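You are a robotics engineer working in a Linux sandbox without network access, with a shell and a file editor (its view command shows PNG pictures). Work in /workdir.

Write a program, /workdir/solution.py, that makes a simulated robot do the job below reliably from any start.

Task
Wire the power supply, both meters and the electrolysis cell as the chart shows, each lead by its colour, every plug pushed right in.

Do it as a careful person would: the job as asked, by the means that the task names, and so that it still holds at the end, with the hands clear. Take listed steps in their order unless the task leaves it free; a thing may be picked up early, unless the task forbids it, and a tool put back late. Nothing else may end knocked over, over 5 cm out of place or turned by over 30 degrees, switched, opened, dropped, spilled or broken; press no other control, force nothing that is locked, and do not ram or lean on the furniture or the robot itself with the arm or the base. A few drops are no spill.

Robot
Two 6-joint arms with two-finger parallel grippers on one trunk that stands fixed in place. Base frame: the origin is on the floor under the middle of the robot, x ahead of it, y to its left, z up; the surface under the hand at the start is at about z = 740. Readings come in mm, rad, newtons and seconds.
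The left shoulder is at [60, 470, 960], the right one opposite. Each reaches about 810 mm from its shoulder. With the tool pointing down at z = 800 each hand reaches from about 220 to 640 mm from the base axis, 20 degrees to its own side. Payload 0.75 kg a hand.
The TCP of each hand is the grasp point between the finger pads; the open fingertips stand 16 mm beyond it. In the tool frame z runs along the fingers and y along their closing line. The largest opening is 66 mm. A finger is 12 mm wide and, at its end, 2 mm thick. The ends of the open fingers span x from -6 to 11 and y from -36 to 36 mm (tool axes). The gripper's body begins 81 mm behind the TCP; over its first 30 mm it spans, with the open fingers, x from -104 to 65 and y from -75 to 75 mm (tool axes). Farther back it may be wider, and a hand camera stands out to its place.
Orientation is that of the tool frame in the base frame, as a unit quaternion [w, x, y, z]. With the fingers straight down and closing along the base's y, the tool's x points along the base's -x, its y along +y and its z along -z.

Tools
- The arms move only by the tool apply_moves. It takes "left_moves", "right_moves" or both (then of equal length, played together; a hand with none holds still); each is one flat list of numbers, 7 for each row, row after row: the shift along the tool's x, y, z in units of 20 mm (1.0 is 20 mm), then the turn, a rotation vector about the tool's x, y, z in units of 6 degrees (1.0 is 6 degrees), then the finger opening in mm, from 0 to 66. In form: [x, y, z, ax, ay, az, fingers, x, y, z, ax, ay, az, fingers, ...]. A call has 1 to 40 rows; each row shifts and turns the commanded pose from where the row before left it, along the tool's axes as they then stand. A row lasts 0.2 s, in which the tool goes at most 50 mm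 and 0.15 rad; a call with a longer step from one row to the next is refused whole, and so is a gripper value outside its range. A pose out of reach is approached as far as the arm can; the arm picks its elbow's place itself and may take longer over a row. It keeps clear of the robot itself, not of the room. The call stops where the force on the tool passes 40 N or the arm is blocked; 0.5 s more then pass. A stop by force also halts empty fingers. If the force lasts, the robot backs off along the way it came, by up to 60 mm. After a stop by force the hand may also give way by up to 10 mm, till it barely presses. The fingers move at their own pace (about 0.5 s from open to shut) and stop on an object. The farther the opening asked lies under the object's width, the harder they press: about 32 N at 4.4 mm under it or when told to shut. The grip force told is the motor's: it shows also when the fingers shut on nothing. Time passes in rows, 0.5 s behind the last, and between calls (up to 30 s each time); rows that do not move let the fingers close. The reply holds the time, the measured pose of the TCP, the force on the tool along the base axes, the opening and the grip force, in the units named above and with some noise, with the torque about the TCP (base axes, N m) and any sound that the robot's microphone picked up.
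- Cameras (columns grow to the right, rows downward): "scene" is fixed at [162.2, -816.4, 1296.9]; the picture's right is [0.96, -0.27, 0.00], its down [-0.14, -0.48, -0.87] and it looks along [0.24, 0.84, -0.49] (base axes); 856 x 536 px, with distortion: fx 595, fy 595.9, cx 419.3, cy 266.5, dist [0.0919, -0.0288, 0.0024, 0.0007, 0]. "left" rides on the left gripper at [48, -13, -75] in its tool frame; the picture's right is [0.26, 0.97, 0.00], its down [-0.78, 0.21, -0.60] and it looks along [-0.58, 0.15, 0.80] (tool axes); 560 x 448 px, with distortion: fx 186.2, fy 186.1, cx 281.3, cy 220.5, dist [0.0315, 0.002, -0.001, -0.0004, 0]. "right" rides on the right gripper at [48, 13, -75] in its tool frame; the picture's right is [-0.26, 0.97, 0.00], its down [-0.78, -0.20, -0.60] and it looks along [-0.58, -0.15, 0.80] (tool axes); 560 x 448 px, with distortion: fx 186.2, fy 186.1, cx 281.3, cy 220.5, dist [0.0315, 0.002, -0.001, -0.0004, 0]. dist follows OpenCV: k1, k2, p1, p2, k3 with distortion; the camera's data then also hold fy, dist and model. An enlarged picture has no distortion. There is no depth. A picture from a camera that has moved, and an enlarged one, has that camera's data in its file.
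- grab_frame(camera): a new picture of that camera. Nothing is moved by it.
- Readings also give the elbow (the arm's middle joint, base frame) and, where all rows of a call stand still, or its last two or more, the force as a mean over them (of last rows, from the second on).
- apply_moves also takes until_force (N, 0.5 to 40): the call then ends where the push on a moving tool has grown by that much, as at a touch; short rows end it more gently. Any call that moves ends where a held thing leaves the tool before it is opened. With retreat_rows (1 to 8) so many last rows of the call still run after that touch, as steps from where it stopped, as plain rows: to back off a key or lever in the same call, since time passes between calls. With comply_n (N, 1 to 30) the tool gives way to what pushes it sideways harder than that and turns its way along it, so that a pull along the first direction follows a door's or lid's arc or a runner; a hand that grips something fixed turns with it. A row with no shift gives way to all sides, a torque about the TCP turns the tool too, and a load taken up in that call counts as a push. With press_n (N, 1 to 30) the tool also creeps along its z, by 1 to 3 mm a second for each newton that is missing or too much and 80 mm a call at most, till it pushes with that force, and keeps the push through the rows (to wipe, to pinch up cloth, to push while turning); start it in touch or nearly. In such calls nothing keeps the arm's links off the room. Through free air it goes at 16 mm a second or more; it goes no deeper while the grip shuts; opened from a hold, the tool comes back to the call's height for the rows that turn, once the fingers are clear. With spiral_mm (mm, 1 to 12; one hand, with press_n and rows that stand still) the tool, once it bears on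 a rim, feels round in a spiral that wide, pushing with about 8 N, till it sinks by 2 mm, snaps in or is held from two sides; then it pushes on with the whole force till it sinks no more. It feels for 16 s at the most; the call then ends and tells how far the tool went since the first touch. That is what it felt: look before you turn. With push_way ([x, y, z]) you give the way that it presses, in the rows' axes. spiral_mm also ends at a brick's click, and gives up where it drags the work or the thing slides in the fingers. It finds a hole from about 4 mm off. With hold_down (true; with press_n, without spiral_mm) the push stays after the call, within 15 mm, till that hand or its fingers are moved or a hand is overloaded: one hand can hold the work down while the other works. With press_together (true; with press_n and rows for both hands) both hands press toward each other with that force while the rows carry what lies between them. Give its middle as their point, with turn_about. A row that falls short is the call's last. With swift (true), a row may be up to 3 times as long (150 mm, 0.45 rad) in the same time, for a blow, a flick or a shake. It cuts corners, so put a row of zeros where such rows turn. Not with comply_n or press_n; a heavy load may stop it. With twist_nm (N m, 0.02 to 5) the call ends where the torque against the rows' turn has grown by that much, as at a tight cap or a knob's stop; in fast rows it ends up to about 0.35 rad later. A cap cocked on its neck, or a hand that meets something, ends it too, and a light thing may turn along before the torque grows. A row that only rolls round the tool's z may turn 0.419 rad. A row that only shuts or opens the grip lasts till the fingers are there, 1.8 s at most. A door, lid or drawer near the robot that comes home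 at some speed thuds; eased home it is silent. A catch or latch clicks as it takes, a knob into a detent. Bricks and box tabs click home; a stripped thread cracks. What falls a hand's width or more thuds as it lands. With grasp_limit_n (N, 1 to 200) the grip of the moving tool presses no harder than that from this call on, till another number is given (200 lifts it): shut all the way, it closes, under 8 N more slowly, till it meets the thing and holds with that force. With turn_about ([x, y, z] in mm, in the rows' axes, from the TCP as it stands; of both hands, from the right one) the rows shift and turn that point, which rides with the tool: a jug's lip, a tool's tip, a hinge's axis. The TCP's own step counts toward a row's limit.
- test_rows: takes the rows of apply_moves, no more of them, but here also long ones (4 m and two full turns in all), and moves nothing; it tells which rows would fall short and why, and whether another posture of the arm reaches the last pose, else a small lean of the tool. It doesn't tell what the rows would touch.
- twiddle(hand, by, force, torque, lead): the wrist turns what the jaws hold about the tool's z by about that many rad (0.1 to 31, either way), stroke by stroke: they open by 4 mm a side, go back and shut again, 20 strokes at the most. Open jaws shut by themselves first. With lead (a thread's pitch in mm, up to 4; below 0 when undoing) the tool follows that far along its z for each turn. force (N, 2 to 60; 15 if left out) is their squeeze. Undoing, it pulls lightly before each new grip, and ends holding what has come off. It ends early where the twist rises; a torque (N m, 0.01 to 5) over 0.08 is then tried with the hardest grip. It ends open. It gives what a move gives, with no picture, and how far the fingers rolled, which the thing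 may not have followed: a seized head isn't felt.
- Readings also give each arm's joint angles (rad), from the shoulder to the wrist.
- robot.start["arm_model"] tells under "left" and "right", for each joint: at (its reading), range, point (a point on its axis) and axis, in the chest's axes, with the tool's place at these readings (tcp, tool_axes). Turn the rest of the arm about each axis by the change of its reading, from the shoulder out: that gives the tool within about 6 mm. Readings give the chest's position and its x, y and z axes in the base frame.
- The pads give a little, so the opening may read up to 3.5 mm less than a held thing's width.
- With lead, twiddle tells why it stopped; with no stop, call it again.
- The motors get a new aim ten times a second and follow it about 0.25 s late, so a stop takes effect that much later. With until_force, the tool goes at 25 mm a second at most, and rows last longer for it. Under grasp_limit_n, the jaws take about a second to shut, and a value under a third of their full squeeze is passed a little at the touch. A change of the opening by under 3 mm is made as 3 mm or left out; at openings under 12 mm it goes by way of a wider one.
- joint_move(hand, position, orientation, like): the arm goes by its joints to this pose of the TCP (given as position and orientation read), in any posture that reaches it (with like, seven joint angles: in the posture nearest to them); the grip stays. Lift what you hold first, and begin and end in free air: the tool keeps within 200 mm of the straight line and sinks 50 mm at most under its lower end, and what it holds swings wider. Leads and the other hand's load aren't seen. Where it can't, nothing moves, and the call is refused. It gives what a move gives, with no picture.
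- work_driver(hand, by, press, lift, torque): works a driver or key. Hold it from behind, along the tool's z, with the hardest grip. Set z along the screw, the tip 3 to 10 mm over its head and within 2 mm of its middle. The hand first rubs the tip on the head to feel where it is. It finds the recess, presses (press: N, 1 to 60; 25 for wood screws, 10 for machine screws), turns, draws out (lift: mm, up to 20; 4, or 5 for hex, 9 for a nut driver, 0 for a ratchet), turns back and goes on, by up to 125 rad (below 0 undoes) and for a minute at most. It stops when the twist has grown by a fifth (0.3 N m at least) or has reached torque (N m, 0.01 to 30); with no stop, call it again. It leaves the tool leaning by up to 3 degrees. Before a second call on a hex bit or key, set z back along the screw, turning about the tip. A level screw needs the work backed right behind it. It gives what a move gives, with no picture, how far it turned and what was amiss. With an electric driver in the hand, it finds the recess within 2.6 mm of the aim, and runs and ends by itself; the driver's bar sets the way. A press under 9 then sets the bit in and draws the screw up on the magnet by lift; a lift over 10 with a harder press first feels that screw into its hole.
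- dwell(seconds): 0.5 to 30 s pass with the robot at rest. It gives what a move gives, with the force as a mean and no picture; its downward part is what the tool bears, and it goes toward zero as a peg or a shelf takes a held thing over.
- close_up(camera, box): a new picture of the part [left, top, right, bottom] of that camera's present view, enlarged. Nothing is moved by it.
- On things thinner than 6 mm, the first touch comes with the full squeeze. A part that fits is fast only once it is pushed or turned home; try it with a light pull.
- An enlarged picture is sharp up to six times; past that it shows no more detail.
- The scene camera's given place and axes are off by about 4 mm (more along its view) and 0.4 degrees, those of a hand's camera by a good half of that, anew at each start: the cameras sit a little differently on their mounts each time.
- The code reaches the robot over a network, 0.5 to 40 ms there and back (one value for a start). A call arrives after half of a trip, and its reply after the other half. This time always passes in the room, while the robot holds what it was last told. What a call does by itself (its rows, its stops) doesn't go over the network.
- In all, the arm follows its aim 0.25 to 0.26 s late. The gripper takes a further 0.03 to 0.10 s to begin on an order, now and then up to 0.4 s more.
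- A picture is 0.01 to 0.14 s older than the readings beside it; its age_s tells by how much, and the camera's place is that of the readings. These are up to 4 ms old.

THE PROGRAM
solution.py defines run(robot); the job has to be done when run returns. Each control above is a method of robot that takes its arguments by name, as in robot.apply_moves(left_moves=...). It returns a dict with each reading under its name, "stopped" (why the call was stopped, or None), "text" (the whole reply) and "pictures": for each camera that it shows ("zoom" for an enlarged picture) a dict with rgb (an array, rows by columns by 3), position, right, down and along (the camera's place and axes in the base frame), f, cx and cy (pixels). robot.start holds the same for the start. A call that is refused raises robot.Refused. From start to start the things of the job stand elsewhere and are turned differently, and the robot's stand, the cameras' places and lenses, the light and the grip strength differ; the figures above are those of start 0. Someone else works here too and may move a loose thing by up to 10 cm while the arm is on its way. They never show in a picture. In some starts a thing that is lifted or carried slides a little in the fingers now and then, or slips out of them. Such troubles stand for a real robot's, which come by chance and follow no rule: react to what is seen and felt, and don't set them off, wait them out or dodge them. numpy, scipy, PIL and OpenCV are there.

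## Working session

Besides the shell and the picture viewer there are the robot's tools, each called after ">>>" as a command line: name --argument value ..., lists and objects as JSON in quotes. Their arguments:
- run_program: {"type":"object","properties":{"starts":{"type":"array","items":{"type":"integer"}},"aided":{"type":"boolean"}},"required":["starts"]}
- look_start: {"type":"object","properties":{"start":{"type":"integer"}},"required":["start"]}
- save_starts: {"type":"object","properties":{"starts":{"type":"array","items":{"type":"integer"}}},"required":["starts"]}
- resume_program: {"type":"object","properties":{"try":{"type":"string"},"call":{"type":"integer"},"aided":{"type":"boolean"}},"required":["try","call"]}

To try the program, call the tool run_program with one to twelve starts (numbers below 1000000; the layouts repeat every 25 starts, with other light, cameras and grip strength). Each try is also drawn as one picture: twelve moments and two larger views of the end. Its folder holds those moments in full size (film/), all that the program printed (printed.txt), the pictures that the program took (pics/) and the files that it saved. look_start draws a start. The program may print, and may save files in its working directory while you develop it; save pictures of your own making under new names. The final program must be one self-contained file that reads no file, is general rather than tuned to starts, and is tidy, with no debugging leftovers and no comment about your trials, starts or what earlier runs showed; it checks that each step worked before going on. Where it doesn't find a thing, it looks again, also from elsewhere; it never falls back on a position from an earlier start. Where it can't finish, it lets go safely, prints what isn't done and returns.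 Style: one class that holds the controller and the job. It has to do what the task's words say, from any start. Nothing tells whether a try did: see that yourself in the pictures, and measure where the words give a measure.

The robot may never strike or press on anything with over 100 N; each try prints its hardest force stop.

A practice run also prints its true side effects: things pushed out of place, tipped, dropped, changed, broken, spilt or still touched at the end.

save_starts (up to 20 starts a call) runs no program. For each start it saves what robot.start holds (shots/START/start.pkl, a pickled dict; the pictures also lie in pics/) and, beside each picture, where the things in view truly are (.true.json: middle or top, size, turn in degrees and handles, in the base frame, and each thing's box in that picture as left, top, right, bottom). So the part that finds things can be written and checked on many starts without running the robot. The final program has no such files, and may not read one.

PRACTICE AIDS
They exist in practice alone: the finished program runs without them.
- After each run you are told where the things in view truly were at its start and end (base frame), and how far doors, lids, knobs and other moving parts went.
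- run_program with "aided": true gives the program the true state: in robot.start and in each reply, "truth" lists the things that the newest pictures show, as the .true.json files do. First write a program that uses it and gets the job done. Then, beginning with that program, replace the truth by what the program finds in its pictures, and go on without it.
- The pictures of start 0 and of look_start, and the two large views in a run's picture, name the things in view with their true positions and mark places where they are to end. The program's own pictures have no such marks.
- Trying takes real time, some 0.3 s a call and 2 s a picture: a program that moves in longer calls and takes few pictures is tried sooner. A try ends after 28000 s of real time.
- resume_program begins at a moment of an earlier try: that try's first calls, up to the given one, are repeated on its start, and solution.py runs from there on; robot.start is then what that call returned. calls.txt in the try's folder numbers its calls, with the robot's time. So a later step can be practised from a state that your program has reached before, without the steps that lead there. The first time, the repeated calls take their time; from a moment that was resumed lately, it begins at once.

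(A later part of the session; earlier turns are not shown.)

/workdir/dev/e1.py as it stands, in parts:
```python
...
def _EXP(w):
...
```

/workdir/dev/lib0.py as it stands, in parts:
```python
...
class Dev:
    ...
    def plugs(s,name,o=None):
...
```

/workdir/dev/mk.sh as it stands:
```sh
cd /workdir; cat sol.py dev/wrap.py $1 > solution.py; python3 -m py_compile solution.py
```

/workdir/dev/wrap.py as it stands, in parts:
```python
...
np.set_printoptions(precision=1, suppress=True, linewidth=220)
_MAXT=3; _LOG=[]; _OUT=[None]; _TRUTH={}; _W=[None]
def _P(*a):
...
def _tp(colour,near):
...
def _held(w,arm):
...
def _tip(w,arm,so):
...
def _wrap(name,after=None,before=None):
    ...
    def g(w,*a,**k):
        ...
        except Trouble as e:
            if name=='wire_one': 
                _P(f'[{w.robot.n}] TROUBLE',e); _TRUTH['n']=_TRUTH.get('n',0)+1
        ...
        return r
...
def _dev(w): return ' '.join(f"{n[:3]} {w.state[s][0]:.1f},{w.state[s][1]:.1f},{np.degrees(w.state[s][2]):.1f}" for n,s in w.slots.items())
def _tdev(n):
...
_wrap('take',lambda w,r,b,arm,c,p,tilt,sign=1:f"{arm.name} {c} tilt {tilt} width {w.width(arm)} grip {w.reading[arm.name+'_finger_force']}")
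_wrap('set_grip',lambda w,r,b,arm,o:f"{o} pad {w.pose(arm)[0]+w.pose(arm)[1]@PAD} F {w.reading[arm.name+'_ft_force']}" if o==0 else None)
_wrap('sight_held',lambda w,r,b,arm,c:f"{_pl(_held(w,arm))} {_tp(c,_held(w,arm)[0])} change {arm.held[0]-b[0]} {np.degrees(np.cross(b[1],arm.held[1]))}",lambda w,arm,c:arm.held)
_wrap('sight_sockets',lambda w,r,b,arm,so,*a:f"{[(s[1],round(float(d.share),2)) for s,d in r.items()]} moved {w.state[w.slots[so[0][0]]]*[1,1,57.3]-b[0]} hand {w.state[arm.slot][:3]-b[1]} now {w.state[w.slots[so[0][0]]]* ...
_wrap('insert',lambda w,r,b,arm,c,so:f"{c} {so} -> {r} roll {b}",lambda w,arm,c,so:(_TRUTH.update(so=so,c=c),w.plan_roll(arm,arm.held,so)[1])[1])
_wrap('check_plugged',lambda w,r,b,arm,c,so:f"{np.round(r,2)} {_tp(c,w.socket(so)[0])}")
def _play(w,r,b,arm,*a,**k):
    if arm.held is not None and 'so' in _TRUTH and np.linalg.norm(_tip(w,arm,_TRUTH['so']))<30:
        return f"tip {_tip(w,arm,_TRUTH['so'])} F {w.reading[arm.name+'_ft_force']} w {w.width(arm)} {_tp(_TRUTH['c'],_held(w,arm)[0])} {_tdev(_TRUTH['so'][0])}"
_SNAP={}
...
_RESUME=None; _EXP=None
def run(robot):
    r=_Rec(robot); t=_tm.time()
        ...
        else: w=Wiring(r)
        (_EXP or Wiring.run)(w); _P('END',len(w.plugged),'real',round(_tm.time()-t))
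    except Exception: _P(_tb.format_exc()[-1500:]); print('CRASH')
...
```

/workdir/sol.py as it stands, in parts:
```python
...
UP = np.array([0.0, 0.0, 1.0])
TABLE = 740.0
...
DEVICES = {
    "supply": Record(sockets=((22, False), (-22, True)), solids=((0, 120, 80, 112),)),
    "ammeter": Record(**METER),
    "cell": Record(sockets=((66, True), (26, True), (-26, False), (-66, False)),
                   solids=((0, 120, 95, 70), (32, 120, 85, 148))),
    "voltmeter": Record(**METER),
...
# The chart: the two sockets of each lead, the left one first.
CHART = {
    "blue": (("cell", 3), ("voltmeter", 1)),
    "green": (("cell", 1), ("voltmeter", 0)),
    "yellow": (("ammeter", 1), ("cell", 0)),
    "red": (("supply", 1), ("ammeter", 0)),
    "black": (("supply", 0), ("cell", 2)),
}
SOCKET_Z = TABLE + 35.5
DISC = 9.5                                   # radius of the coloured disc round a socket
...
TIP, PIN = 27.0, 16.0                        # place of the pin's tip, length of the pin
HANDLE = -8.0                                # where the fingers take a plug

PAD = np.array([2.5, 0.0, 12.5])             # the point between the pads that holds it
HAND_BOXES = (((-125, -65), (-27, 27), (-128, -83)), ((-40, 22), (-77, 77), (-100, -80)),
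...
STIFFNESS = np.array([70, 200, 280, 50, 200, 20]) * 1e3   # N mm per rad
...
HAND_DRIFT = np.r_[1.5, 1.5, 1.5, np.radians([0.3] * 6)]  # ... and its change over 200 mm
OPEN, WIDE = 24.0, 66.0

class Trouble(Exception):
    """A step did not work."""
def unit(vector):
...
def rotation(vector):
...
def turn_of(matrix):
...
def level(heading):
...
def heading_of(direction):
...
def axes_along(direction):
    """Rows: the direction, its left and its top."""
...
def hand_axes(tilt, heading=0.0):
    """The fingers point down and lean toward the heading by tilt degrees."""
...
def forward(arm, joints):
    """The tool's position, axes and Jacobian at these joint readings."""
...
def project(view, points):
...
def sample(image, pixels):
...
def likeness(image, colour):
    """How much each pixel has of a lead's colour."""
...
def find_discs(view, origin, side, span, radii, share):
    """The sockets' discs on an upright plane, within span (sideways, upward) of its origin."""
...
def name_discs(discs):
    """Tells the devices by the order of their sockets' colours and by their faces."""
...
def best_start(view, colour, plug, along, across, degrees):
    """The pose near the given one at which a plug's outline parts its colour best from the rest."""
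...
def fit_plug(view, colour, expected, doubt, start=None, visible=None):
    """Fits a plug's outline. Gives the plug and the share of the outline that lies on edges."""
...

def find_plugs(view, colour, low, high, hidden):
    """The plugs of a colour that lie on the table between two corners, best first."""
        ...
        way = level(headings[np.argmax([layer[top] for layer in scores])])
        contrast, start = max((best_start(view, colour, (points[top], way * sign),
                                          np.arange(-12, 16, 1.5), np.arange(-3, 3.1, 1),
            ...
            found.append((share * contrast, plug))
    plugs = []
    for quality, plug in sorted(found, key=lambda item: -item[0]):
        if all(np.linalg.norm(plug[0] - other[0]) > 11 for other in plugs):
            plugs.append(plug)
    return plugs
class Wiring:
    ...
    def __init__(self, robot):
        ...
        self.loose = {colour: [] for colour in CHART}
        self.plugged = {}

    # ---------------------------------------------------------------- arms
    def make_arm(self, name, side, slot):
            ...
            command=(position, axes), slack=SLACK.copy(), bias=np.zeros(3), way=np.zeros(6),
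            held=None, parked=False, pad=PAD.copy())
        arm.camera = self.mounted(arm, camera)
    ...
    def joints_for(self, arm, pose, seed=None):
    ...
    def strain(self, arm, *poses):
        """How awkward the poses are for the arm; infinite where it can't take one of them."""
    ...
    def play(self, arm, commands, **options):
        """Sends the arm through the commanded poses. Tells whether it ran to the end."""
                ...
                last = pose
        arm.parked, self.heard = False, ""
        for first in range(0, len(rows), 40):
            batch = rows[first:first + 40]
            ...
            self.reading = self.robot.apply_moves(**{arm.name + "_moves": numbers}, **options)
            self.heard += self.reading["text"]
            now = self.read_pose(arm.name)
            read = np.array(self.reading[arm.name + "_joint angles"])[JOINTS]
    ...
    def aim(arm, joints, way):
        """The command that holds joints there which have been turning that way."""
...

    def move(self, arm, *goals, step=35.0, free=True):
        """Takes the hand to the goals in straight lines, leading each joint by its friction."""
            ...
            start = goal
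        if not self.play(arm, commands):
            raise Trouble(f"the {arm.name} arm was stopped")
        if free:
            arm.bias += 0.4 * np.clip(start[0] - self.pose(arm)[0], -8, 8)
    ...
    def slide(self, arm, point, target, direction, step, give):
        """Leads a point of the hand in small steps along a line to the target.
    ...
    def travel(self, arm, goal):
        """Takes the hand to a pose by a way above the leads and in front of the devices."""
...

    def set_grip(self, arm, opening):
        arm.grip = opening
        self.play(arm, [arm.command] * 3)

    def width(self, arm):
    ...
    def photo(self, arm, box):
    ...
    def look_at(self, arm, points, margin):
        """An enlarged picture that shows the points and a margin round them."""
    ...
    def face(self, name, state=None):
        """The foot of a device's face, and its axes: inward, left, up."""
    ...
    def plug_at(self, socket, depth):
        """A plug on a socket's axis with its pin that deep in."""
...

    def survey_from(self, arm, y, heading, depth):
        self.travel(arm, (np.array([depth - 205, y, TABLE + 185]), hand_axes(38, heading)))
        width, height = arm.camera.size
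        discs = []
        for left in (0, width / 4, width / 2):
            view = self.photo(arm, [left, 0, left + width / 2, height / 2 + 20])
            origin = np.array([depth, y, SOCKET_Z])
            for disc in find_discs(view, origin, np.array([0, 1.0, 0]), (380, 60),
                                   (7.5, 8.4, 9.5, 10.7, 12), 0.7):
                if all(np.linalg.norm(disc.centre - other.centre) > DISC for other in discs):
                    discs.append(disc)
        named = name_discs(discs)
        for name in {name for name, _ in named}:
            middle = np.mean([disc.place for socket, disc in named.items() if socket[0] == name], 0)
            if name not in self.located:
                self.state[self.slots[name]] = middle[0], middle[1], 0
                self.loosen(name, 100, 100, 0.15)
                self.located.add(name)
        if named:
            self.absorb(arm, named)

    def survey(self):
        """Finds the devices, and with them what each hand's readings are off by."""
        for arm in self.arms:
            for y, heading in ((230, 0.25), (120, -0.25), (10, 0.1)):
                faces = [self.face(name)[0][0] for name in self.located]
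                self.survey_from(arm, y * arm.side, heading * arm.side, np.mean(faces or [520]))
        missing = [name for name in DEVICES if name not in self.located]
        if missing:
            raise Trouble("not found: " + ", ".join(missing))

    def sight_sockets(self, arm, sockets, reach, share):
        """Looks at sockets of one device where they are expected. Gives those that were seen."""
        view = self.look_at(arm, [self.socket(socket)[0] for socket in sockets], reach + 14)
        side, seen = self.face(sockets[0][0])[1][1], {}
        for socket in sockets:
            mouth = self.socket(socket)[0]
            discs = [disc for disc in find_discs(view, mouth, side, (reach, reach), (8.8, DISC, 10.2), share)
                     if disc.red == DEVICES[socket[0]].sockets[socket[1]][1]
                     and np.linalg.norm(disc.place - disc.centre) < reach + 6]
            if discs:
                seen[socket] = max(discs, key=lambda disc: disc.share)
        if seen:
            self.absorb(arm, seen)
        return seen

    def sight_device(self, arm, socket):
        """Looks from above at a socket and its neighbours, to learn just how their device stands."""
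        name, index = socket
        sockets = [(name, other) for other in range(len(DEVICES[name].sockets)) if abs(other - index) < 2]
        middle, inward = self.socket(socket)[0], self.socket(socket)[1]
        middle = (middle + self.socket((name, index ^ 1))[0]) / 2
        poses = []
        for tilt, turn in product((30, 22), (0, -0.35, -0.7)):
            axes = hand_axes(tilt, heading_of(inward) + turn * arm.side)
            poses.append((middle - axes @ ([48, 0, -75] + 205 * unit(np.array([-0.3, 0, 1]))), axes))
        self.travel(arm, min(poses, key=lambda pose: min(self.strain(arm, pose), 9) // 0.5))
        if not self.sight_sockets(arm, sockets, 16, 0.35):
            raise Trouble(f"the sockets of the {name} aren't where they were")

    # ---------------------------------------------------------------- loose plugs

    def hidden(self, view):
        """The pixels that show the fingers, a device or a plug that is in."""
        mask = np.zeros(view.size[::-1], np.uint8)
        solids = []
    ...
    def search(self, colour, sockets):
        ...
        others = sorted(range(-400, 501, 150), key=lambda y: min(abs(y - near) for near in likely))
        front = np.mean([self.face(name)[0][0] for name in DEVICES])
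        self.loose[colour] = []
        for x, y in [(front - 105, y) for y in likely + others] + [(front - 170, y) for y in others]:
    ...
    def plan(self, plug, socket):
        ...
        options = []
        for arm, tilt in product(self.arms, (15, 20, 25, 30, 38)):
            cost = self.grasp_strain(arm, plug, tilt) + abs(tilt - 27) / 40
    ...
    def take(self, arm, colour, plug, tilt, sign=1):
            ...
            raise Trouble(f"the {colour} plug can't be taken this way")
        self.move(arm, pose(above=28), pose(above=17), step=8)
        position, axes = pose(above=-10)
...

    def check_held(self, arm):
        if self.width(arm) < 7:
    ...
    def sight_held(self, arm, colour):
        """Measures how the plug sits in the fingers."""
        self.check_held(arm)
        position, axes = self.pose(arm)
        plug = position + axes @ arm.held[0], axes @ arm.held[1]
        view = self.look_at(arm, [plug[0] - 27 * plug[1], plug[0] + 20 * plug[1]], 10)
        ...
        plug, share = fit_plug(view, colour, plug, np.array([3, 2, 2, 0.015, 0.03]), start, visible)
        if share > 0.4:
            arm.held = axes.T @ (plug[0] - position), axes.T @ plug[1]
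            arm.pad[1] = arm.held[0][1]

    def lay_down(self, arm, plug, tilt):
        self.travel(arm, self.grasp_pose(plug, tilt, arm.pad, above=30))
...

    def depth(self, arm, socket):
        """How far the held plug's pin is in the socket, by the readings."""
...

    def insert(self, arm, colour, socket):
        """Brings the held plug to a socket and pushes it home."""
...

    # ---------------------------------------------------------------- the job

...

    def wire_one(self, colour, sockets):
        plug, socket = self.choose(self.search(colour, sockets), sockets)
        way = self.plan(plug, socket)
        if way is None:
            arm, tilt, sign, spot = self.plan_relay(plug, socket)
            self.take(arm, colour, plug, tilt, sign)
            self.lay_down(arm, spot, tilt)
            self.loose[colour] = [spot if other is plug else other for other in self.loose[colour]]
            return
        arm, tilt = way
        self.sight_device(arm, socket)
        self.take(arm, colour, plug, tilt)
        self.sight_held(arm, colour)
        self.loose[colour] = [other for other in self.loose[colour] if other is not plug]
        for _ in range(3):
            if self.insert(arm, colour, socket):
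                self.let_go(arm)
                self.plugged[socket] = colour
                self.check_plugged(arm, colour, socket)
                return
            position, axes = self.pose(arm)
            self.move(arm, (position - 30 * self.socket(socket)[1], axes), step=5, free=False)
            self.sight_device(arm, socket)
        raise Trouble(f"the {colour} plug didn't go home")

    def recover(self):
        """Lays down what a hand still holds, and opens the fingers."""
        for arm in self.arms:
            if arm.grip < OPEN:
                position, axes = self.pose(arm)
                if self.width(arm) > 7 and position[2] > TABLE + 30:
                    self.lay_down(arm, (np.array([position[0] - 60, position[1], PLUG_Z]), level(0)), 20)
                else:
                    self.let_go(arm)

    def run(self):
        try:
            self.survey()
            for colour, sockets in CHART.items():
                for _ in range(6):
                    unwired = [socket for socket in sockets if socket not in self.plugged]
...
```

```bash
cd /workdir
python3 - <<'E'
s=open('sol.py').read()
def rep(a,b,n=1):
    global s
    assert s.count(a)>=1,a
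    s=s.replace(a,b) if n==0 else s.replace(a,b,n)
def between(a,b,new):
    global s
    i=s.index(a); j=s.index(b,i); s=s[:i]+new+s[j:]

between('CHART = {','SOCKET_Z','''CHART = {
    "black": (("supply", 0), ("cell", 2)),
    "green": (("cell", 1), ("voltmeter", 0)),
    "blue": (("cell", 3), ("voltmeter", 1)),
    "yellow": (("ammeter", 1), ("cell", 0)),
    "red": (("supply", 1), ("ammeter", 0)),
}
''')
rep('OPEN, WIDE = 24.0, 66.0','SHUT, AJAR, NARROW, OPEN, WIDE = 0.0, 4.0, 18.0, 24.0, 66.0')
rep('''def find_plugs(view, colour, low, high, hidden):''','''def cord_contrast(view, colour, plug):
    """How plainly a cord of the colour leaves the plug's tail."""
    axes, image, best = axes_along(plug[1]), likeness(view.log, colour), 0.0
    run = np.arange(4.0, 30.0, 2.0)
    for bend in np.linspace(-0.7, 0.7, 15):
        points = np.c_[-TIP - run, bend * run * (0.5 + run / 60), -0.1 * run]
        middle, *sides = (sample(image, project(view, plug[0] + (points + [0, aside, 0]) @ axes)[None])
                          for aside in (0, -4.5, 4.5))
        best = max(best, np.tanh(np.nan_to_num(middle - np.maximum(*sides)) / 0.4).mean())
    return best


def find_plugs(view, colour, low, high, hidden):''')
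between('''        contrast, start = max((best_start(view, colour, (points[top], way * sign),''','''    plugs = []''','''        for sign in (1, -1):
            contrast, start = best_start(view, colour, (points[top], way * sign), np.arange(-12, 16, 1.5),
                                         np.arange(-3, 3.1, 1), np.arange(-15, 16, 5))
            plug, share = fit_plug(view, colour, start, np.array([5, 5, 0.7, 0.3, 0.01]))
            if share > 0.5 and contrast > 0.15:
                found.append((share * contrast * (0.4 + cord_contrast(view, colour, plug)), plug))
''')
rep('''        if all(np.linalg.norm(plug[0] - other[0]) > 11 for other in plugs):
            plugs.append(plug)''','''        if all(np.linalg.norm(axes_along(other[1]) @ (plug[0] - other[0]) / [30, 9, 9]) > 1 for other in plugs):
            plugs.append(plug)''')
rep('''        self.plugged = {}
''','''        self.plugged = {}                    # socket: colour of the plug that is in it
        self.home = set()                    # the sockets whose plugs are right in
        self.snapped = False
''')
rep('''held=None, parked=False,''','''held=None, taken=None, parked=False,''')
rep('''        arm.parked, self.heard = False, ""
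''','''        arm.parked = False
''')
rep('''            self.heard += self.reading["text"]
''','''            self.snapped |= "snap" in self.reading["text"]
''')
rep('''    def move(self, arm, *goals, step=35.0, free=True):''','''    def move(self, arm, *goals, step=35.0, free=True, **options):''')
rep('''        if not self.play(arm, commands):
            raise Trouble(f"the {arm.name} arm was stopped")
        if free:''','''        if not self.play(arm, commands, **options):
            raise Trouble(f"the {arm.name} arm was stopped")
        if free:''')
rep('''    def set_grip(self, arm, opening):
        arm.grip = opening
        self.play(arm, [arm.command] * 3)
''','''    def set_grip(self, arm, opening, **options):
        arm.grip = opening
        self.play(arm, [arm.command] * 3, **options)
''')
between('    def survey_from(','    def sight_sockets(','''    def survey_from(self, arm, y, heading, depth):
        self.travel(arm, (np.array([depth - 205, y, TABLE + 185]), hand_axes(38, heading)))
        width, height = arm.camera.size
        discs = []
        for left in (0, width / 4, width / 2):
            view = self.photo(arm, [left, 0, left + width / 2, height / 2 + 20])
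            origin = np.array([depth, y, SOCKET_Z])
            for disc in find_discs(view, origin, np.array([0, 1.0, 0]), (380, 60),
                                   (7.5, 8.4, 9.5, 10.7, 12), 0.55 if self.plugged else 0.7):
                if all(np.linalg.norm(disc.centre - other.centre) > DISC for other in discs):
                    discs.append(disc)
        named = name_discs(discs)
        for name in {name for name, _ in named}:
            middle = np.mean([disc.place for socket, disc in named.items() if socket[0] == name], 0)
            slot = self.slots[name]
            if name not in self.located or np.linalg.norm(middle[:2] - self.state[slot][:2]) > 25:
                self.state[slot] = middle[0], middle[1], 0
                self.doubt[slot] = self.doubt[:, slot] = 0
                self.loosen(name, 100, 100, 0.15)
                self.located.add(name)
        if named:
            self.absorb(arm, named)
        return {name for name, _ in named}

    def front(self):
        """How far ahead the row of devices stands."""
        return np.median([self.face(name)[0][0] for name in self.located] or [520])

    def survey(self):
        """Finds the devices, and with them what each hand's readings are off by."""
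        for arm in self.arms:
            for y, heading in ((230, 0.25), (120, -0.25), (10, 0.1)):
                self.survey_from(arm, y * arm.side, heading * arm.side, self.front())
        for name, y in zip(DEVICES, (300, 110, -70, -270)):
            if name not in self.located:
                self.locate(name, y)

    def locate(self, name, near):
        """Looks for a device from one place after another."""
        for back, aside in product((0, 50, -40), (0, 80, -80, 160, -160)):
            y = np.clip(near + aside, -420, 420)
            arm = self.arms[int(y < 0)]
            if name in self.survey_from(arm, y, -0.2 * arm.side, self.front() - back):
                return
        raise Trouble(f"the {name} isn't to be seen")

''')
between('    def sight_device(','    # ---------------------------------------------------------------- loose plugs','''    def sight_device(self, arm, socket):
        """Looks from above at a socket and its neighbours, to learn just how their device stands."""
        name, index = socket
        sockets = [(name, other) for other in range(len(DEVICES[name].sockets)) if abs(other - index) < 2]
        for attempt in range(3):
            mouth, inward = self.socket(socket)
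            middle = (mouth + self.socket((name, index ^ 1))[0]) / 2
            poses = []
            for tilt, turn in product((30, 22), (0, -0.35, -0.7)):
                axes = hand_axes(tilt, heading_of(inward) + turn * arm.side)
                poses.append((middle - axes @ ([48, 0, -75] + 205 * unit(np.array([-0.3, 0, 1]))), axes))
            self.travel(arm, min(poses, key=lambda pose: min(self.strain(arm, pose), 9) // 0.5))
            if self.sight_sockets(arm, sockets, 16, 0.35, least=2):
                return
            self.loosen(name, 30, 30, 0.15)
            self.locate(name, mouth[1] + 40 * attempt * arm.side)
        raise Trouble(f"the sockets of the {name} aren't to be seen")

''')
rep('''    def sight_sockets(self, arm, sockets, reach, share):
        """Looks at sockets of one device where they are expected. Gives those that were seen."""''','''    def sight_sockets(self, arm, sockets, reach, share, least=1):
        """Looks at sockets of one device where they are expected. Tells whether it saw enough."""''')
rep('''        if seen:
            self.absorb(arm, seen)
        return seen
''','''        if len(seen) >= least:
            self.absorb(arm, seen)
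        return len(seen) >= least
''')
rep('''        front = np.mean([self.face(name)[0][0] for name in DEVICES])
''','''        front = self.front()
''')
between('''        self.move(arm, pose(above=28), pose(above=17), step=8)''','''    def check_held(''','''        # The fingers come down nearly shut, so that they part any cords that hang over the plug.
        arm.grip = AJAR
        self.move(arm, pose(back=4, above=30), pose(above=17), step=6)
        self.set_grip(arm, NARROW)
        position, axes = pose(above=-10)
        pressed = self.slide(arm, arm.pad, position + axes @ arm.pad, -UP, 3.0, 2.5)
        self.play(arm, [(arm.command[0] + pressed * UP, arm.command[1])])
        self.set_grip(arm, SHUT, grasp_limit_n=15)
        self.set_grip(arm, SHUT, grasp_limit_n=200)
        position, axes = self.pose(arm)
        if not 8.5 < self.width(arm) < 12.5:
            raise Trouble(f"the fingers didn't close on the {colour} plug alone")
        direction = axes.T @ level(heading_of(np.cross(axes[:, 1], UP))) * sign
        arm.held, arm.taken = (arm.pad - HANDLE * direction, direction), (position, axes)
        self.move(arm, *[(position + above * UP - back * plug[1], axes)
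                         for back, above in ((0, 6), (25, 10), (32, 28))], step=10)

''')
between('    def lay_down(','    def depth(','''    def lay_down(self, arm, pose):
        self.travel(arm, (pose[0] + 30 * UP, pose[1]))
        self.move(arm, (pose[0] + UP, pose[1]), step=8, free=False)
        self.let_go(arm)

    def let_go(self, arm):
        self.set_grip(arm, OPEN)
        arm.held = None
        position, axes = self.pose(arm)
        self.move(arm, (position - 20 * axes[:, 2], axes), (position - 45 * axes[:, 2], axes), step=12)

''')
between('    def insert(','    # ---------------------------------------------------------------- the job','''    def enter(self, arm, colour, socket):
        """Brings the held plug to a socket and leads its pin into the mouth."""
        cost, roll = self.plan_roll(arm, arm.held, socket)
        if not np.isfinite(cost):
            raise Trouble("the socket is out of this arm's reach")

        def pose(depth, aside=0.0, above=0.0):
            middle, inward = self.plug_at(socket, depth)
            return self.carrying(arm.held, (middle + [0, aside, above] @ axes_along(inward), inward), roll)

        def advance(depth, step, give):
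            mouth, inward = self.socket(socket)
            self.slide(arm, arm.held[0] + TIP * arm.held[1], mouth + depth * inward, inward, step, give)

        self.travel(arm, pose(-36, -3 * arm.side, 25))
        self.move(arm, pose(-34, -3 * arm.side), pose(-26, -3 * arm.side), step=8)
        self.check_held(arm)
        if not self.sight_sockets(arm, [socket], 10, 0.2):
            raise Trouble(f"the socket of the {socket[0]} isn't where it was")
        for _ in range(6):
            self.move(arm, pose(-26), pose(-15), step=4)
            if self.sight_held(arm, colour) > 3.5:
                continue
            self.sight_sockets(arm, [socket], 5, 0.2)
            advance(-5, 2.5, 8)
            self.sight_sockets(arm, [socket], 3, 0.2)
            advance(5.5, 2.0, 4.5)
            self.check_held(arm)
            self.loosen(socket[0], 3, 0.5, 0.005)
            self.sight_sockets(arm, [socket], 6, 0.2)
            if self.depth(arm, socket) > 2.5:
                return
            self.move(arm, pose(-10), step=4, free=False)
        raise Trouble(f"the {colour} plug didn't find its socket")

    def push(self, arm, socket):
        """Pushes the held plug along its socket, harder and harder, till it snaps in.

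        The joints are springs, so a force is made by commanding each beyond its place. The plug
        is rocked so that it can't jam. A device that gives way comes to lie square to its rail.
        """
        mouth, inward = self.socket(socket)
        heading, tip = heading_of(inward), arm.held[0] + TIP * arm.held[1]
        axes = self.pose(arm)[1]
        axes = rotation(np.cross(axes @ arm.held[1], inward)) @ axes
        force, lift, twist, self.snapped = 12.0, 0.0, 0.0, False
        for stroke in range(14):
            position, now = self.pose(arm)
            depth, point = self.depth(arm, socket), np.r_[(position + now @ tip)[:2], mouth[2]]
            turn = -np.sign(heading) * np.clip((depth - 13) / 150, 0, abs(heading))
            goal = rotation(UP * turn) @ axes
            if stroke:
                lift = np.clip(lift + 0.8 * (point - goal @ tip - position)[2], -6, 6)
                twist = np.clip(twist + 0.6 * turn_of(goal @ now.T)[2], -0.06, 0.06)
            goal = rotation(UP * twist) @ goal
            joints = self.joints_for(arm, (point + 2 * inward + lift * UP - goal @ tip, goal), arm.joints)
            if joints is None:
                break
            jacobian = forward(arm, joints)[2]
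            way = np.sign(np.linalg.lstsq(jacobian, np.r_[inward, 0, 0, 0], rcond=None)[0])
            rock = force * np.array([0, 0.12 * (-1) ** stroke, 0.22])
            loads = np.outer([0.7, 1, 1, 1, 0.6], [force, 0, 0]) + np.outer([0, 1, -1, 0, 0], rock)
            self.play(arm, [
                self.aim(arm, joints + jacobian.T @ np.r_[load, np.cross(goal @ tip, load)] / STIFFNESS, way)
                for load in loads @ axes_along(level(heading + turn))])
            if self.depth(arm, socket) < depth + 2:
                force += 3
            if self.snapped or force > 27 or self.depth(arm, socket) > 34 or self.width(arm) < 7:
                break
        self.play(arm, [self.aim(arm, arm.joints, 0)] * 2)
        self.loosen(socket[0], 10, 5, 0.06)
        mouth_shift = max(0.0, self.depth(arm, socket) - (19 if self.snapped else 13))
        self.state[self.slots[socket[0]]][:2] += mouth_shift * inward[:2]

    def sight_plugged(self, arm, colour, socket):
        """Looks how deep a plug is in its socket."""
        self.sight_device(arm, socket)
        home = self.plug_at(socket, PIN)
        view = self.look_at(arm, [home[0]], 36)
        contrast, start = best_start(view, colour, home, np.arange(-14, 4.1, 1), np.arange(-2, 2.1, 1), [0])
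        plug, share = fit_plug(view, colour, home, np.array([8, 1, 0.3, 0.03, 0.01]), start)
        if share < 0.4 or contrast < 0.1:
            return None
        return PIN + (plug[0] - home[0]) @ home[1]

    def retake(self, arm, socket, depth):
        """Takes hold of a plug that is part of the way in."""
        (cost, roll), tilt = min(((self.plan_roll(arm, self.held_at(tilt), socket), tilt) for tilt in TILTS),
                                 key=lambda option: option[0][0] + abs(option[1] - 27) / 40)
        if not np.isfinite(cost):
            raise Trouble("the socket is out of this arm's reach")
        plug = self.plug_at(socket, depth)
        position, axes = self.carrying(self.held_at(tilt), plug, roll)
        position = position - axes @ (arm.pad - PAD)
        arm.grip = OPEN
        self.travel(arm, (position - 45 * axes[:, 2], axes))
        self.move(arm, (position - 14 * axes[:, 2], axes), step=8)
        self.sight_sockets(arm, [socket], 5, 0.2)
        shift = self.plug_at(socket, depth)[0] - plug[0]
        self.slide(arm, np.zeros(3), position + shift, axes[:, 2], 3.0, 6)
        self.set_grip(arm, SHUT, grasp_limit_n=15)
        self.set_grip(arm, SHUT, grasp_limit_n=200)
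        if not 8.5 < self.width(arm) < 12.5:
            raise Trouble("the fingers didn't close on the plug alone")
        position, axes = self.pose(arm)
        return axes.T @ (plug[0] + shift - position), axes.T @ plug[1]

    def seat(self, arm, colour, socket):
        """Sees to it that a plug which is in its socket gets right home."""
        deep = 0
        for _ in range(7):
            depth = self.sight_plugged(arm, colour, socket)
            if depth is None:
                del self.plugged[socket]
                self.home.discard(socket)
                raise Trouble(f"the {colour} plug is out of its socket")
            deep += depth > PIN - 0.8
            if depth > PIN - 2 and (socket in self.home or deep > 2):
                self.home.add(socket)
                return
            self.home.discard(socket)
            arm.held = self.retake(arm, socket, depth)
            self.push_and_let_go(arm, socket)
        raise Trouble(f"the {colour} plug doesn't go home")

    def push_and_let_go(self, arm, socket):
        self.push(arm, socket)
        if self.snapped:
            self.home.add(socket)
        self.let_go(arm)

''')
rep('''product(self.arms, (15, 20, 25, 30, 38))''','''product(self.arms, TILTS)''')
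rep('''PAD = np.array''','''TILTS = (15, 20, 25, 30, 38)                 # how far the fingers may lean toward its pin

PAD = np.array''')
rep('''# where the fingers take a plug

TILTS''','''# where the fingers take a plug
TILTS''')
between('''        """Measures how the plug sits in the fingers."""''','''        self.check_held(arm)
        position, axes = self.pose(arm)
        plug =''','''        """Measures how the plug sits in the fingers. Gives how far it is from what was thought."""
''')
between('''        if share > 0.4:
            arm.held''','''    def lay_down(''','''        before = arm.held
        if share > 0.4:
            arm.held = axes.T @ (plug[0] - position), axes.T @ plug[1]
            arm.pad[1] = arm.held[0][1]
        return np.linalg.norm(arm.held[0] - before[0]) + 80 * np.linalg.norm(arm.held[1] - before[1])

''')
between('    def wire_one(','def run(robot):','''    def wire_one(self, colour, sockets):
        plug, socket = self.choose(self.search(colour, sockets), sockets)
        way = self.plan(plug, socket)
        if way is None:
            arm, tilt, sign, spot = self.plan_relay(plug, socket)
            self.take(arm, colour, plug, tilt, sign)
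            self.lay_down(arm, self.grasp_pose(spot, tilt, arm.pad))
            self.loose[colour] = [spot if other is plug else other for other in self.loose[colour]]
            return
        arm, tilt = way
        self.sight_device(arm, socket)
        self.take(arm, colour, plug, tilt)
        self.sight_held(arm, colour)
        self.enter(arm, colour, socket)
        self.loose[colour] = [other for other in self.loose[colour] if other is not plug]
        self.plugged[socket] = colour
        self.push_and_let_go(arm, socket)
        self.seat(arm, colour, socket)

    def arm_for(self, socket):
        return min(self.arms, key=lambda arm: min(
            self.plan_roll(arm, self.held_at(tilt), socket)[0] for tilt in TILTS) - 1e-3 * arm.side * self.socket(socket)[0][1])

    def inspect(self, socket):
        self.seat(self.arm_for(socket), self.plugged[socket], socket)

    def put_back(self, arm):
        """Lays a plug that the hand still holds where it was taken from, and opens the fingers."""
        if arm.held is not None and self.width(arm) > 7:
            position, axes = self.pose(arm)
            self.move(arm, (position - 25 * axes @ arm.held[1] + 2 * UP, axes), step=6, free=False)
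            self.lay_down(arm, arm.taken)
        elif arm.grip < OPEN:
            self.let_go(arm)

    def attempt(self, step, *arguments):
        """Does a step; if that fails, frees the hands."""
        try:
            step(*arguments)
        except Trouble as trouble:
            print(f"A step failed: {trouble}.")
            for arm in self.arms:
                for remedy in (self.put_back, self.let_go):
                    try:
                        remedy(arm)
                        break
                    except Trouble:
                        pass

    def run(self):
        self.attempt(self.survey)
        for _ in range(3 if len(self.located) == len(DEVICES) else 0):
            for colour, sockets in CHART.items():
                for _ in range(6):
                    unwired = [socket for socket in sockets if socket not in self.plugged]
                    if unwired:
                        self.attempt(self.wire_one, colour, unwired)
            for socket in sorted(self.plugged, key=lambda socket: self.socket(socket)[0][1]):
                self.attempt(self.inspect, socket)
            if len(self.home) == 2 * len(CHART):
                break
        for arm in self.arms:
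            self.attempt(self.park, arm)
        for colour, sockets in CHART.items():
            for name, index in sockets:
                if (name, index) not in self.home:
                    print(f"Not done: the {colour} lead isn't home in socket {index + 1} of the {name}.")


''')
open('sol.py','w').write(s)

s=open('dev/wrap.py').read()
rep("if name=='wire_one': ","if name in('wire_one','inspect'): ")
rep("_MAXT=3;","_MAXT=6;")
rep("""_wrap('set_grip',lambda w,r,b,arm,o:f"{o} pad {w.pose(arm)[0]+w.pose(arm)[1]@PAD} F {w.reading[arm.name+'_ft_force']}" if o==0 else None)""",
"""_wrap('set_grip',lambda w,r,b,arm,o,**k:f"{k} pad {w.pose(arm)[0]+w.pose(arm)[1]@PAD} F {w.reading[arm.name+'_ft_force']} w {w.width(arm)} {w.reading[arm.name+'_finger_force']}" if o==0 else None)""")
between("_wrap('sight_sockets'","def _play",'''_wrap('absorb',lambda w,r,b,arm,d:_TRUTH.update(seen=[(s[0][:3],s[1],round(float(x.share),2)) for s,x in d.items()]))
_wrap('sight_sockets',lambda w,r,b,arm,so,*a,**k:f"{_TRUTH['seen'] if r else 'NONE '+str(so)} moved {w.state[w.slots[so[0][0]]]*[1,1,57.3]-b[0]} hand {w.state[arm.slot][:3]-b[1]} now {w.state[w.slots[so[0][0]]]*[1,1,57.3]} {_tdev(so[0][0])}",lambda w,arm,so,*a,**k:(w.state[w.slots[so[0][0]]]*[1,1,57.3],w.state[arm.slot][:3].copy()))
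_wrap('enter',lambda w,r,b,arm,c,so:f"{c} {so} roll {b} tip {_tip(w,arm,so)}",lambda w,arm,c,so:(_TRUTH.update(so=so,c=c),w.plan_roll(arm,arm.held,so)[1])[1])
_wrap('retake',lambda w,r,b,arm,so,d:_TRUTH.update(so=so,c=w.plugged[so]) or f"{arm.name} {so}")
_wrap('push',lambda w,r,b,arm,so:f"{so} calls {w.robot.n-b} snapped {w.snapped}",lambda w,*a:w.robot.n)
_wrap('locate',lambda w,r,b,n,y:f"{n} {_dev(w)}")
_wrap('inspect')
_wrap('sight_plugged',lambda w,r,b,arm,c,so:f"{c} {so} depth {r and round(r,1)} {_tp(c,w.socket(so)[0])}")
''')
rep("'check_plugged'","'sight_plugged'")
rep("""return f"tip {_tip(w,arm,_TRUTH['so'])} F""","""return f"tip {_tip(w,arm,_TRUTH['so'])} h{np.degrees(heading_of(_held(w,arm)[1])):.1f} F""")
rep("_P('END',len(w.plugged),","_P('END',len(w.home),'calls',r.n,")
open('dev/wrap.py','w').write(s)
E
sh dev/mk.sh; cat > dev/lg.sh <<'E'
# short log of runs: dev/lg.sh RUN [pattern]
for d in /workdir/runs/$1*; do echo "== $(basename $d)"; grep -E "${2:-TROUBLE|STOPPED|Error|END|locate|relay|retake|NONE|False|None}" $d/log.txt | cut -c1-${3:-150}; done
E
```

```text
(no output)
```

>>> run_program --starts '[0,14]' --aided true

```text
start 0: the program ran to its end; ended at 741 s after 650 calls; force stops 1, the hardest at 40 N; side effects: none; picture: runs/018_start0/film.png
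truly, at the start (base frame, mm): red lead middle [359.0, 265.0, 743.0]; red plug middle [449.0, 325.0, 746.0], turned -84.0 degrees; red plug middle [460.0, 226.0, 746.0], turned -84.0 degrees; yellow lead middle [334.0, 39.0, 743.0]; yellow plug middle [429.0, 93.0, 746.0], turned -88.0 degrees; yellow plug middle [432.0, -7.0, 746.0], turned -88.0 degrees; black lead middle [311.0, -18.0, 742.0]; black plug middle [460.0, 176.0, 746.0], turned -90.0 degrees; black plug middle [458.0, -214.0, 746.0], turned -90.0 degrees; green lead middle [351.0, -84.0, 743.0]; green plug middle [458.0, -44.0, 746.0], turned -99.0 degrees; green plug middle [442.0, -153.0, 746.0], turned -99.0 degrees; blue lead middle [380.0, -316.0, 743.0]; blue plug middle [487.0, -295.0, 746.0], turned -106.0 degrees; blue plug middle [459.0, -391.0, 746.0], turned -106.0 degrees; ammeter middle [592.0, 77.0, 801.0], turned -94.0 degrees
truly, at the end (base frame, mm): red lead middle [434.0, 183.0, 758.0]; red plug middle [525.0, 242.0, 775.0], turned -90.0 degrees; red plug middle [524.0, 104.0, 775.0], turned -91.0 degrees; yellow lead middle [429.0, 11.0, 758.0]; yellow plug middle [523.0, 56.0, 775.0], turned -91.0 degrees; yellow plug middle [525.0, -33.0, 775.0], turned -90.0 degrees; black lead middle [383.0, 38.0, 750.0]; black plug middle [525.0, 286.0, 775.0], turned -90.0 degrees; black plug middle [525.0, -125.0, 775.0], turned -90.0 degrees; green lead middle [437.0, -169.0, 756.0]; green plug middle [525.0, -73.0, 775.0], turned -90.0 degrees; green plug middle [524.0, -277.0, 775.0], turned -90.0 degrees; blue lead middle [435.0, -246.0, 759.0]; blue plug middle [525.0, -165.0, 775.0], turned -90.0 degrees; blue plug middle [525.0, -325.0, 775.0], turned -90.0 degrees; power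 supply middle [596.0, 264.0, 796.0], turned -90.0 degrees
A step failed: the black plug isn't where it was.
A step failed: the black plug is out of its socket.
A step failed: the black plug isn't where it was.
A step failed: the left arm was stopped.
A step failed: the left arm was stopped.
CRASH

start 14: the program ran to its end; ended at 928 s after 798 calls; force stops 0; side effects: none; picture: runs/018_start14/film.png
truly, at the start (base frame, mm): red lead middle [352.0, 264.0, 743.0]; red plug middle [436.0, 332.0, 746.0], turned -78.0 degrees; red plug middle [456.0, 234.0, 746.0], turned -78.0 degrees; yellow lead middle [362.0, 15.0, 743.0]; yellow plug middle [442.0, 88.0, 746.0], turned -75.0 degrees; yellow plug middle [468.0, -8.0, 746.0], turned -75.0 degrees; black lead middle [280.0, -28.0, 742.0]; black plug middle [414.0, 177.0, 746.0], turned -86.0 degrees; black plug middle [441.0, -212.0, 746.0], turned -86.0 degrees; green lead middle [351.0, -129.0, 743.0]; green plug middle [450.0, -73.0, 746.0], turned -89.0 degrees; green plug middle [452.0, -183.0, 746.0], turned -89.0 degrees; blue lead middle [367.0, -330.0, 743.0]; blue plug middle [460.0, -273.0, 746.0], turned -86.0 degrees; blue plug middle [466.0, -373.0, 746.0], turned -86.0 degrees; voltmeter middle [587.0, -283.0, 801.0], turned -99.0 degrees
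truly, at the end (base frame, mm): red lead middle [433.0, 195.0, 759.0]; red plug middle [525.0, 229.0, 775.0], turned -90.0 degrees; red plug middle [524.0, 131.0, 775.0], turned -90.0 degrees; yellow lead middle [431.0, 23.0, 758.0]; yellow plug middle [524.0, 83.0, 775.0], turned -90.0 degrees; yellow plug middle [525.0, -34.0, 775.0], turned -90.0 degrees; black lead middle [378.0, 50.0, 751.0]; black plug middle [525.0, 273.0, 775.0], turned -90.0 degrees; black plug middle [525.0, -126.0, 775.0], turned -90.0 degrees; green lead middle [435.0, -172.0, 758.0]; green plug middle [525.0, -75.0, 775.0], turned -90.0 degrees; green plug middle [524.0, -270.0, 775.0], turned -90.0 degrees; blue lead middle [434.0, -243.0, 758.0]; blue plug middle [525.0, -167.0, 775.0], turned -90.0 degrees; blue plug middle [524.0, -318.0, 775.0], turned -90.0 degrees; voltmeter middle [595.0, -294.0, 801.0], turned -90.0 degrees
A step failed: the fingers didn't close on the black plug alone.
A step failed: the black plug is out of its socket.
A step failed: the black plug is out of its socket.
A step failed: the black plug isn't where it was.
A step failed: no loose black plug is to be seen.
CRASH
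```

```bash
cd /workdir && sh dev/lg.sh 018 "TROUBLE|STOPPED|Error|END|locate|relay|retake|NONE|push|sight_plugged|search black" 170
```

```text
== 018_start0
[32 38s] search black [ 462.4 -213.   745.9] h-1.3 p-0.1 true [458.0, -214.0, 746.0] h0 p0 | [458.8 178.5 745.9] h-0.4 p-0.2 true [460.0, 176.0, 746.0] h0 p0
[81 91s] push ('supply', 0) calls 10 snapped False
[86 96s] sight_plugged black ('supply', 0) depth 8.4 true [513.0, 296.0, 774.0] h-3 p1
[96 106s] retake left ('supply', 0)
[100 112s] push ('supply', 0) calls 4 snapped True
[105 117s] sight_plugged black ('supply', 0) depth 16.5 true [520.0, 296.0, 775.0] h-5 p0
[108 122s] search black [ 455.8 -213.6  745.1] h-31.4 p-0.4 true [451.0, -213.0, 746.0] h-32 p0
[112] TROUBLE the black plug isn't where it was
[114 131s] search black [ 455.4 -214.6  745.2] h-31.8 p-0.3 true [451.0, -213.0, 746.0] h-32 p0
[143 160s] sight_sockets NONE [('cell', 2)] moved [0. 0. 0.] hand [0. 0. 0.] now [ 533.8 -100.8    2.7] true [ 531.1 -104.1] 3
[156 174s] push ('cell', 2) calls 6 snapped True
[161 178s] sight_plugged black ('cell', 2) depth None true [522.0, -130.0, 775.0] h3 p0
[161] TROUBLE the black plug is out of its socket
[176 203s] search black [345.2 233.8 745.9] h-114.5 p0.0 true [520.0, 296.0, 775.0] h-6 p0
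[176 203s] plan_relay left tilt 25 sign 1 [376.   53.2 746. ] h-22.8 p0.0
[178] TROUBLE the black plug isn't where it was
[188 238s] search black [503.2 679.8 745.9] h102.6 p-0.0 true [520.0, 296.0, 775.0] h-6 p0
[188 238s] plan_relay left tilt 25 sign 1 [436.    7.1 746. ] h11.0 p0.0
   STOPPED 189 stopped in row 19 (left hand): the force on the tool passed its limit at 40
[189] TROUBLE the left arm was stopped
   STOPPED 190 stopped in row 12 (left hand): the arm was blocked (hand on something outsi
[190] TROUBLE the left arm was stopped
   STOPPED 235 stopped in row 5 (right hand): the arm was blocked; the commanded pose is n
   STOPPED 236 stopped in row 5 (right hand): the arm was blocked; the commanded pose is n
[237 308s] push ('cell', 1) calls 9 snapped True
[242 312s] sight_plugged green ('cell', 1) depth 15.9 true [525.0, -73.0, 775.0] h0 p0
[288 359s] push ('voltmeter', 0) calls 6 snapped True
[293 364s] sight_plugged green ('voltmeter', 0) depth 16.1 true [524.0, -278.0, 775.0] h1 p0
[341 413s] push ('voltmeter', 1) calls 7 snapped True
[346 418s] sight_plugged blue ('voltmeter', 1) depth 16.3 true [524.0, -326.0, 775.0] h1 p-1
[392 465s] push ('cell', 3) calls 7 snapped True
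[397 470s] sight_plugged blue ('cell', 3) depth 16.0 true [525.0, -165.0, 775.0] h1 p0
[442 520s] push ('cell', 0) calls 5 snapped True
[447 525s] sight_plugged yellow ('cell', 0) depth 16.4 true [525.0, -33.0, 775.0] h1 p0
[478 559s] sight_sockets NONE [('ammeter', 1)] moved [0. 0. 0.] hand [0. 0. 0.] now [533.7  86.7  -3.6] true [532.1  81.2] -4
[493 574s] push ('ammeter', 1) calls 7 snapped True
[498 580s] sight_plugged yellow ('ammeter', 1) depth 15.8 true [524.0, 53.0, 775.0] h0 p0
[545 629s] push ('supply', 1) calls 10 snapped False
[550 635s] sight_plugged red ('supply', 1) depth 9.9 true [519.0, 242.0, 774.0] h0 p1
[561 646s] retake left ('supply', 1)
[565 651s] push ('supply', 1) calls 4 snapped True
[570 656s] sight_plugged red ('supply', 1) depth 16.2 true [525.0, 242.0, 775.0] h0 p0
[616 702s] push ('ammeter', 0) calls 7 snapped True
[621 707s] sight_plugged red ('ammeter', 0) depth 16.0 true [524.0, 104.0, 775.0] h-1 p0
[625 714s] sight_plugged blue ('voltmeter', 1) depth 15.7 true [525.0, -325.0, 775.0] h0 p0
[628 717s] sight_plugged green ('voltmeter', 0) depth 15.6 true [524.0, -277.0, 775.0] h0 p1
[631 720s] sight_plugged blue ('cell', 3) depth 15.8 true [525.0, -165.0, 775.0] h0 p0
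[634 723s] sight_plugged green ('cell', 1) depth 15.7 true [525.0, -73.0, 775.0] h0 p0
[637 725s] sight_plugged yellow ('cell', 0) depth 16.2 true [525.0, -33.0, 775.0] h0 p0
[641 732s] sight_plugged yellow ('ammeter', 1) depth 15.4 true [523.0, 56.0, 775.0] h-1 p0
[644 734s] sight_plugged red ('ammeter', 0) depth 15.6 true [524.0, 104.0, 775.0] h-1 p0
[647 738s] sight_plugged red ('supply', 1) depth 16.2 true [525.0, 242.0, 775.0] h0 p0
[650 740s] sight_plugged black ('supply', 0) depth None true [525.0, 286.0, 775.0] h0 p0
[650] TROUBLE the black plug is out of its socket
    (_EXP or Wiring.run)(w); _P('END',len(w.home),'calls',r.n,'real',round(_tm.time()-t))
    if _TRUTH['n']>=_MAXT: raise RuntimeError('too many troubles')
RuntimeError: too many troubles
== 018_start14
[32 40s] search black [ 442.5 -218.2  746.1] h2.1 p0.1 true [441.0, -212.0, 746.0] h4 p0 | [413.8 175.  745.9] h2.1 p-0.1 true [414.0, 177.0, 746.0] h4 p0
[81 96s] push ('supply', 0) calls 12 snapped False
[86 100s] sight_plugged black ('supply', 0) depth 9.8 true [516.0, 278.0, 775.0] h-2 p1
[96 111s] retake left ('supply', 0)
[99 115s] push ('supply', 0) calls 3 snapped True
[104 120s] sight_plugged black ('supply', 0) depth 20.1 true [522.0, 278.0, 775.0] h-2 p0
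[107 125s] search black [ 440.  -217.3  745.6] h-13.4 p-0.2 true [440.0, -215.0, 746.0] h-13 p0
   STOPPED 117 stopped in row 3 (right hand): the held thing left the tool; the commanded 
[118] TROUBLE the fingers didn't close on the black plug alone
[122 145s] search black [ 436.1 -215.6  745.5] h-13.9 p-0.2 true [441.0, -211.0, 746.0] h-13 p0
[158 178s] sight_sockets NONE [('cell', 2)] moved [0. 0. 0.] hand [0. 0. 0.] now [ 532.2 -110.8   -0.1] true [ 532. -102.] 1
[164 187s] push ('cell', 2) calls 6 snapped True
[169 192s] sight_plugged black ('cell', 2) depth 16.6 true [523.0, -130.0, 775.0] h1 p0
[213 236s] push ('cell', 1) calls 6 snapped True
[218 241s] sight_plugged green ('cell', 1) depth 14.9 true [525.0, -75.0, 775.0] h0 p0
[262 285s] push ('voltmeter', 0) calls 5 snapped True
[267 290s] sight_plugged green ('voltmeter', 0) depth 15.3 true [523.0, -259.0, 775.0] h-5 p0
[316 342s] push ('voltmeter', 1) calls 10 snapped True
[321 347s] sight_plugged blue ('voltmeter', 1) depth 16.4 true [524.0, -318.0, 775.0] h0 p0
[372 400s] push ('cell', 3) calls 7 snapped True
[377 405s] sight_plugged blue ('cell', 3) depth 15.4 true [525.0, -167.0, 775.0] h0 p0
[409 443s] sight_sockets NONE [('cell', 0)] moved [0. 0. 0.] hand [0. 0. 0.] now [ 536.  -106.8   -1.1] true [ 536. -100.] 0
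[445 470s] sight_sockets NONE [('cell', 0)] moved [0. 0. 0.] hand [0. 0. 0.] now [ 536.  -105.4   -0.6] true [ 536. -100.] 0
[459 483s] push ('cell', 0) calls 5 snapped True
[464 488s] sight_plugged yellow ('cell', 0) depth 14.7 true [525.0, -34.0, 775.0] h0 p0
[497 522s] sight_sockets NONE [('ammeter', 1)] moved [0. 0. 0.] hand [0. 0. 0.] now [522.7  77.7   4.6] true [517.3  82.7] 6
[530 551s] push ('ammeter', 1) calls 6 snapped True
[534 555s] sight_sockets NONE [('ammeter', 0), ('ammeter', 1)] moved [0. 0. 0.] hand [0. 0. 0.] now [539.8  79.5   4.9] true [535. 107.] -1
[538 558s] locate ammeter sup 538.7,250.4,-2.3 amm 538.8,100.5,-2.1 cel 537.2,-106.1,-0.1 vol 534.5,-297.4,-0.3
[541 562s] sight_plugged yellow ('ammeter', 1) depth 15.5 true [523.0, 83.0, 775.0] h0 p1
[589 613s] push ('supply', 1) calls 10 snapped True
[594 618s] sight_plugged red ('supply', 1) depth 16.1 true [525.0, 229.0, 775.0] h0 p0
[638 663s] push ('ammeter', 0) calls 6 snapped True
[643 668s] sight_plugged red ('ammeter', 0) depth 15.5 true [524.0, 131.0, 775.0] h0 p0
[647 675s] sight_plugged blue ('voltmeter', 1) depth 15.8 true [524.0, -318.0, 775.0] h0 p0
[650 678s] sight_plugged green ('voltmeter', 0) depth 15.5 true [524.0, -270.0, 775.0] h0 p0
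[653 681s] sight_plugged blue ('cell', 3) depth 14.7 true [525.0, -167.0, 775.0] h0 p0
[656 683s] sight_plugged black ('cell', 2) depth None true [525.0, -126.0, 775.0] h0 p0
[656] TROUBLE the black plug is out of its socket
[659 686s] sight_plugged green ('cell', 1) depth 15.5 true [525.0, -75.0, 775.0] h0 p0
[662 688s] sight_plugged yellow ('cell', 0) depth 16.0 true [525.0, -34.0, 775.0] h0 p0
[666 696s] sight_plugged yellow ('ammeter', 1) depth 15.2 true [524.0, 83.0, 775.0] h0 p1
[669 698s] sight_plugged red ('ammeter', 0) depth 15.3 true [524.0, 131.0, 775.0] h0 p0
[672 702s] sight_plugged red ('supply', 1) depth 16.5 true [525.0, 229.0, 775.0] h0 p0
[675 704s] sight_plugged black ('supply', 0) depth None true [525.0, 273.0, 775.0] h0 p0
[675] TROUBLE the black plug is out of its socket
[716 777s] search black [ 400.3 -281.9  745.9] h-56.7 p0.0 true [525.0, -126.0, 775.0] h0 p0
[720] TROUBLE the black plug isn't where it was
[753] TROUBLE no loose black plug is to be seen
[794 920s] search black [ 407.7 -286.6  745.9] h-51.3 p0.0 true [525.0, -126.0, 775.0] h0 p0
[798] TROUBLE the black plug isn't where it was
    (_EXP or Wiring.run)(w); _P('END',len(w.home),'calls',r.n,'real',round(_tm.time()-t))
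    if _TRUTH['n']>=_MAXT: raise RuntimeError('too many troubles')
RuntimeError: too many troubles
```

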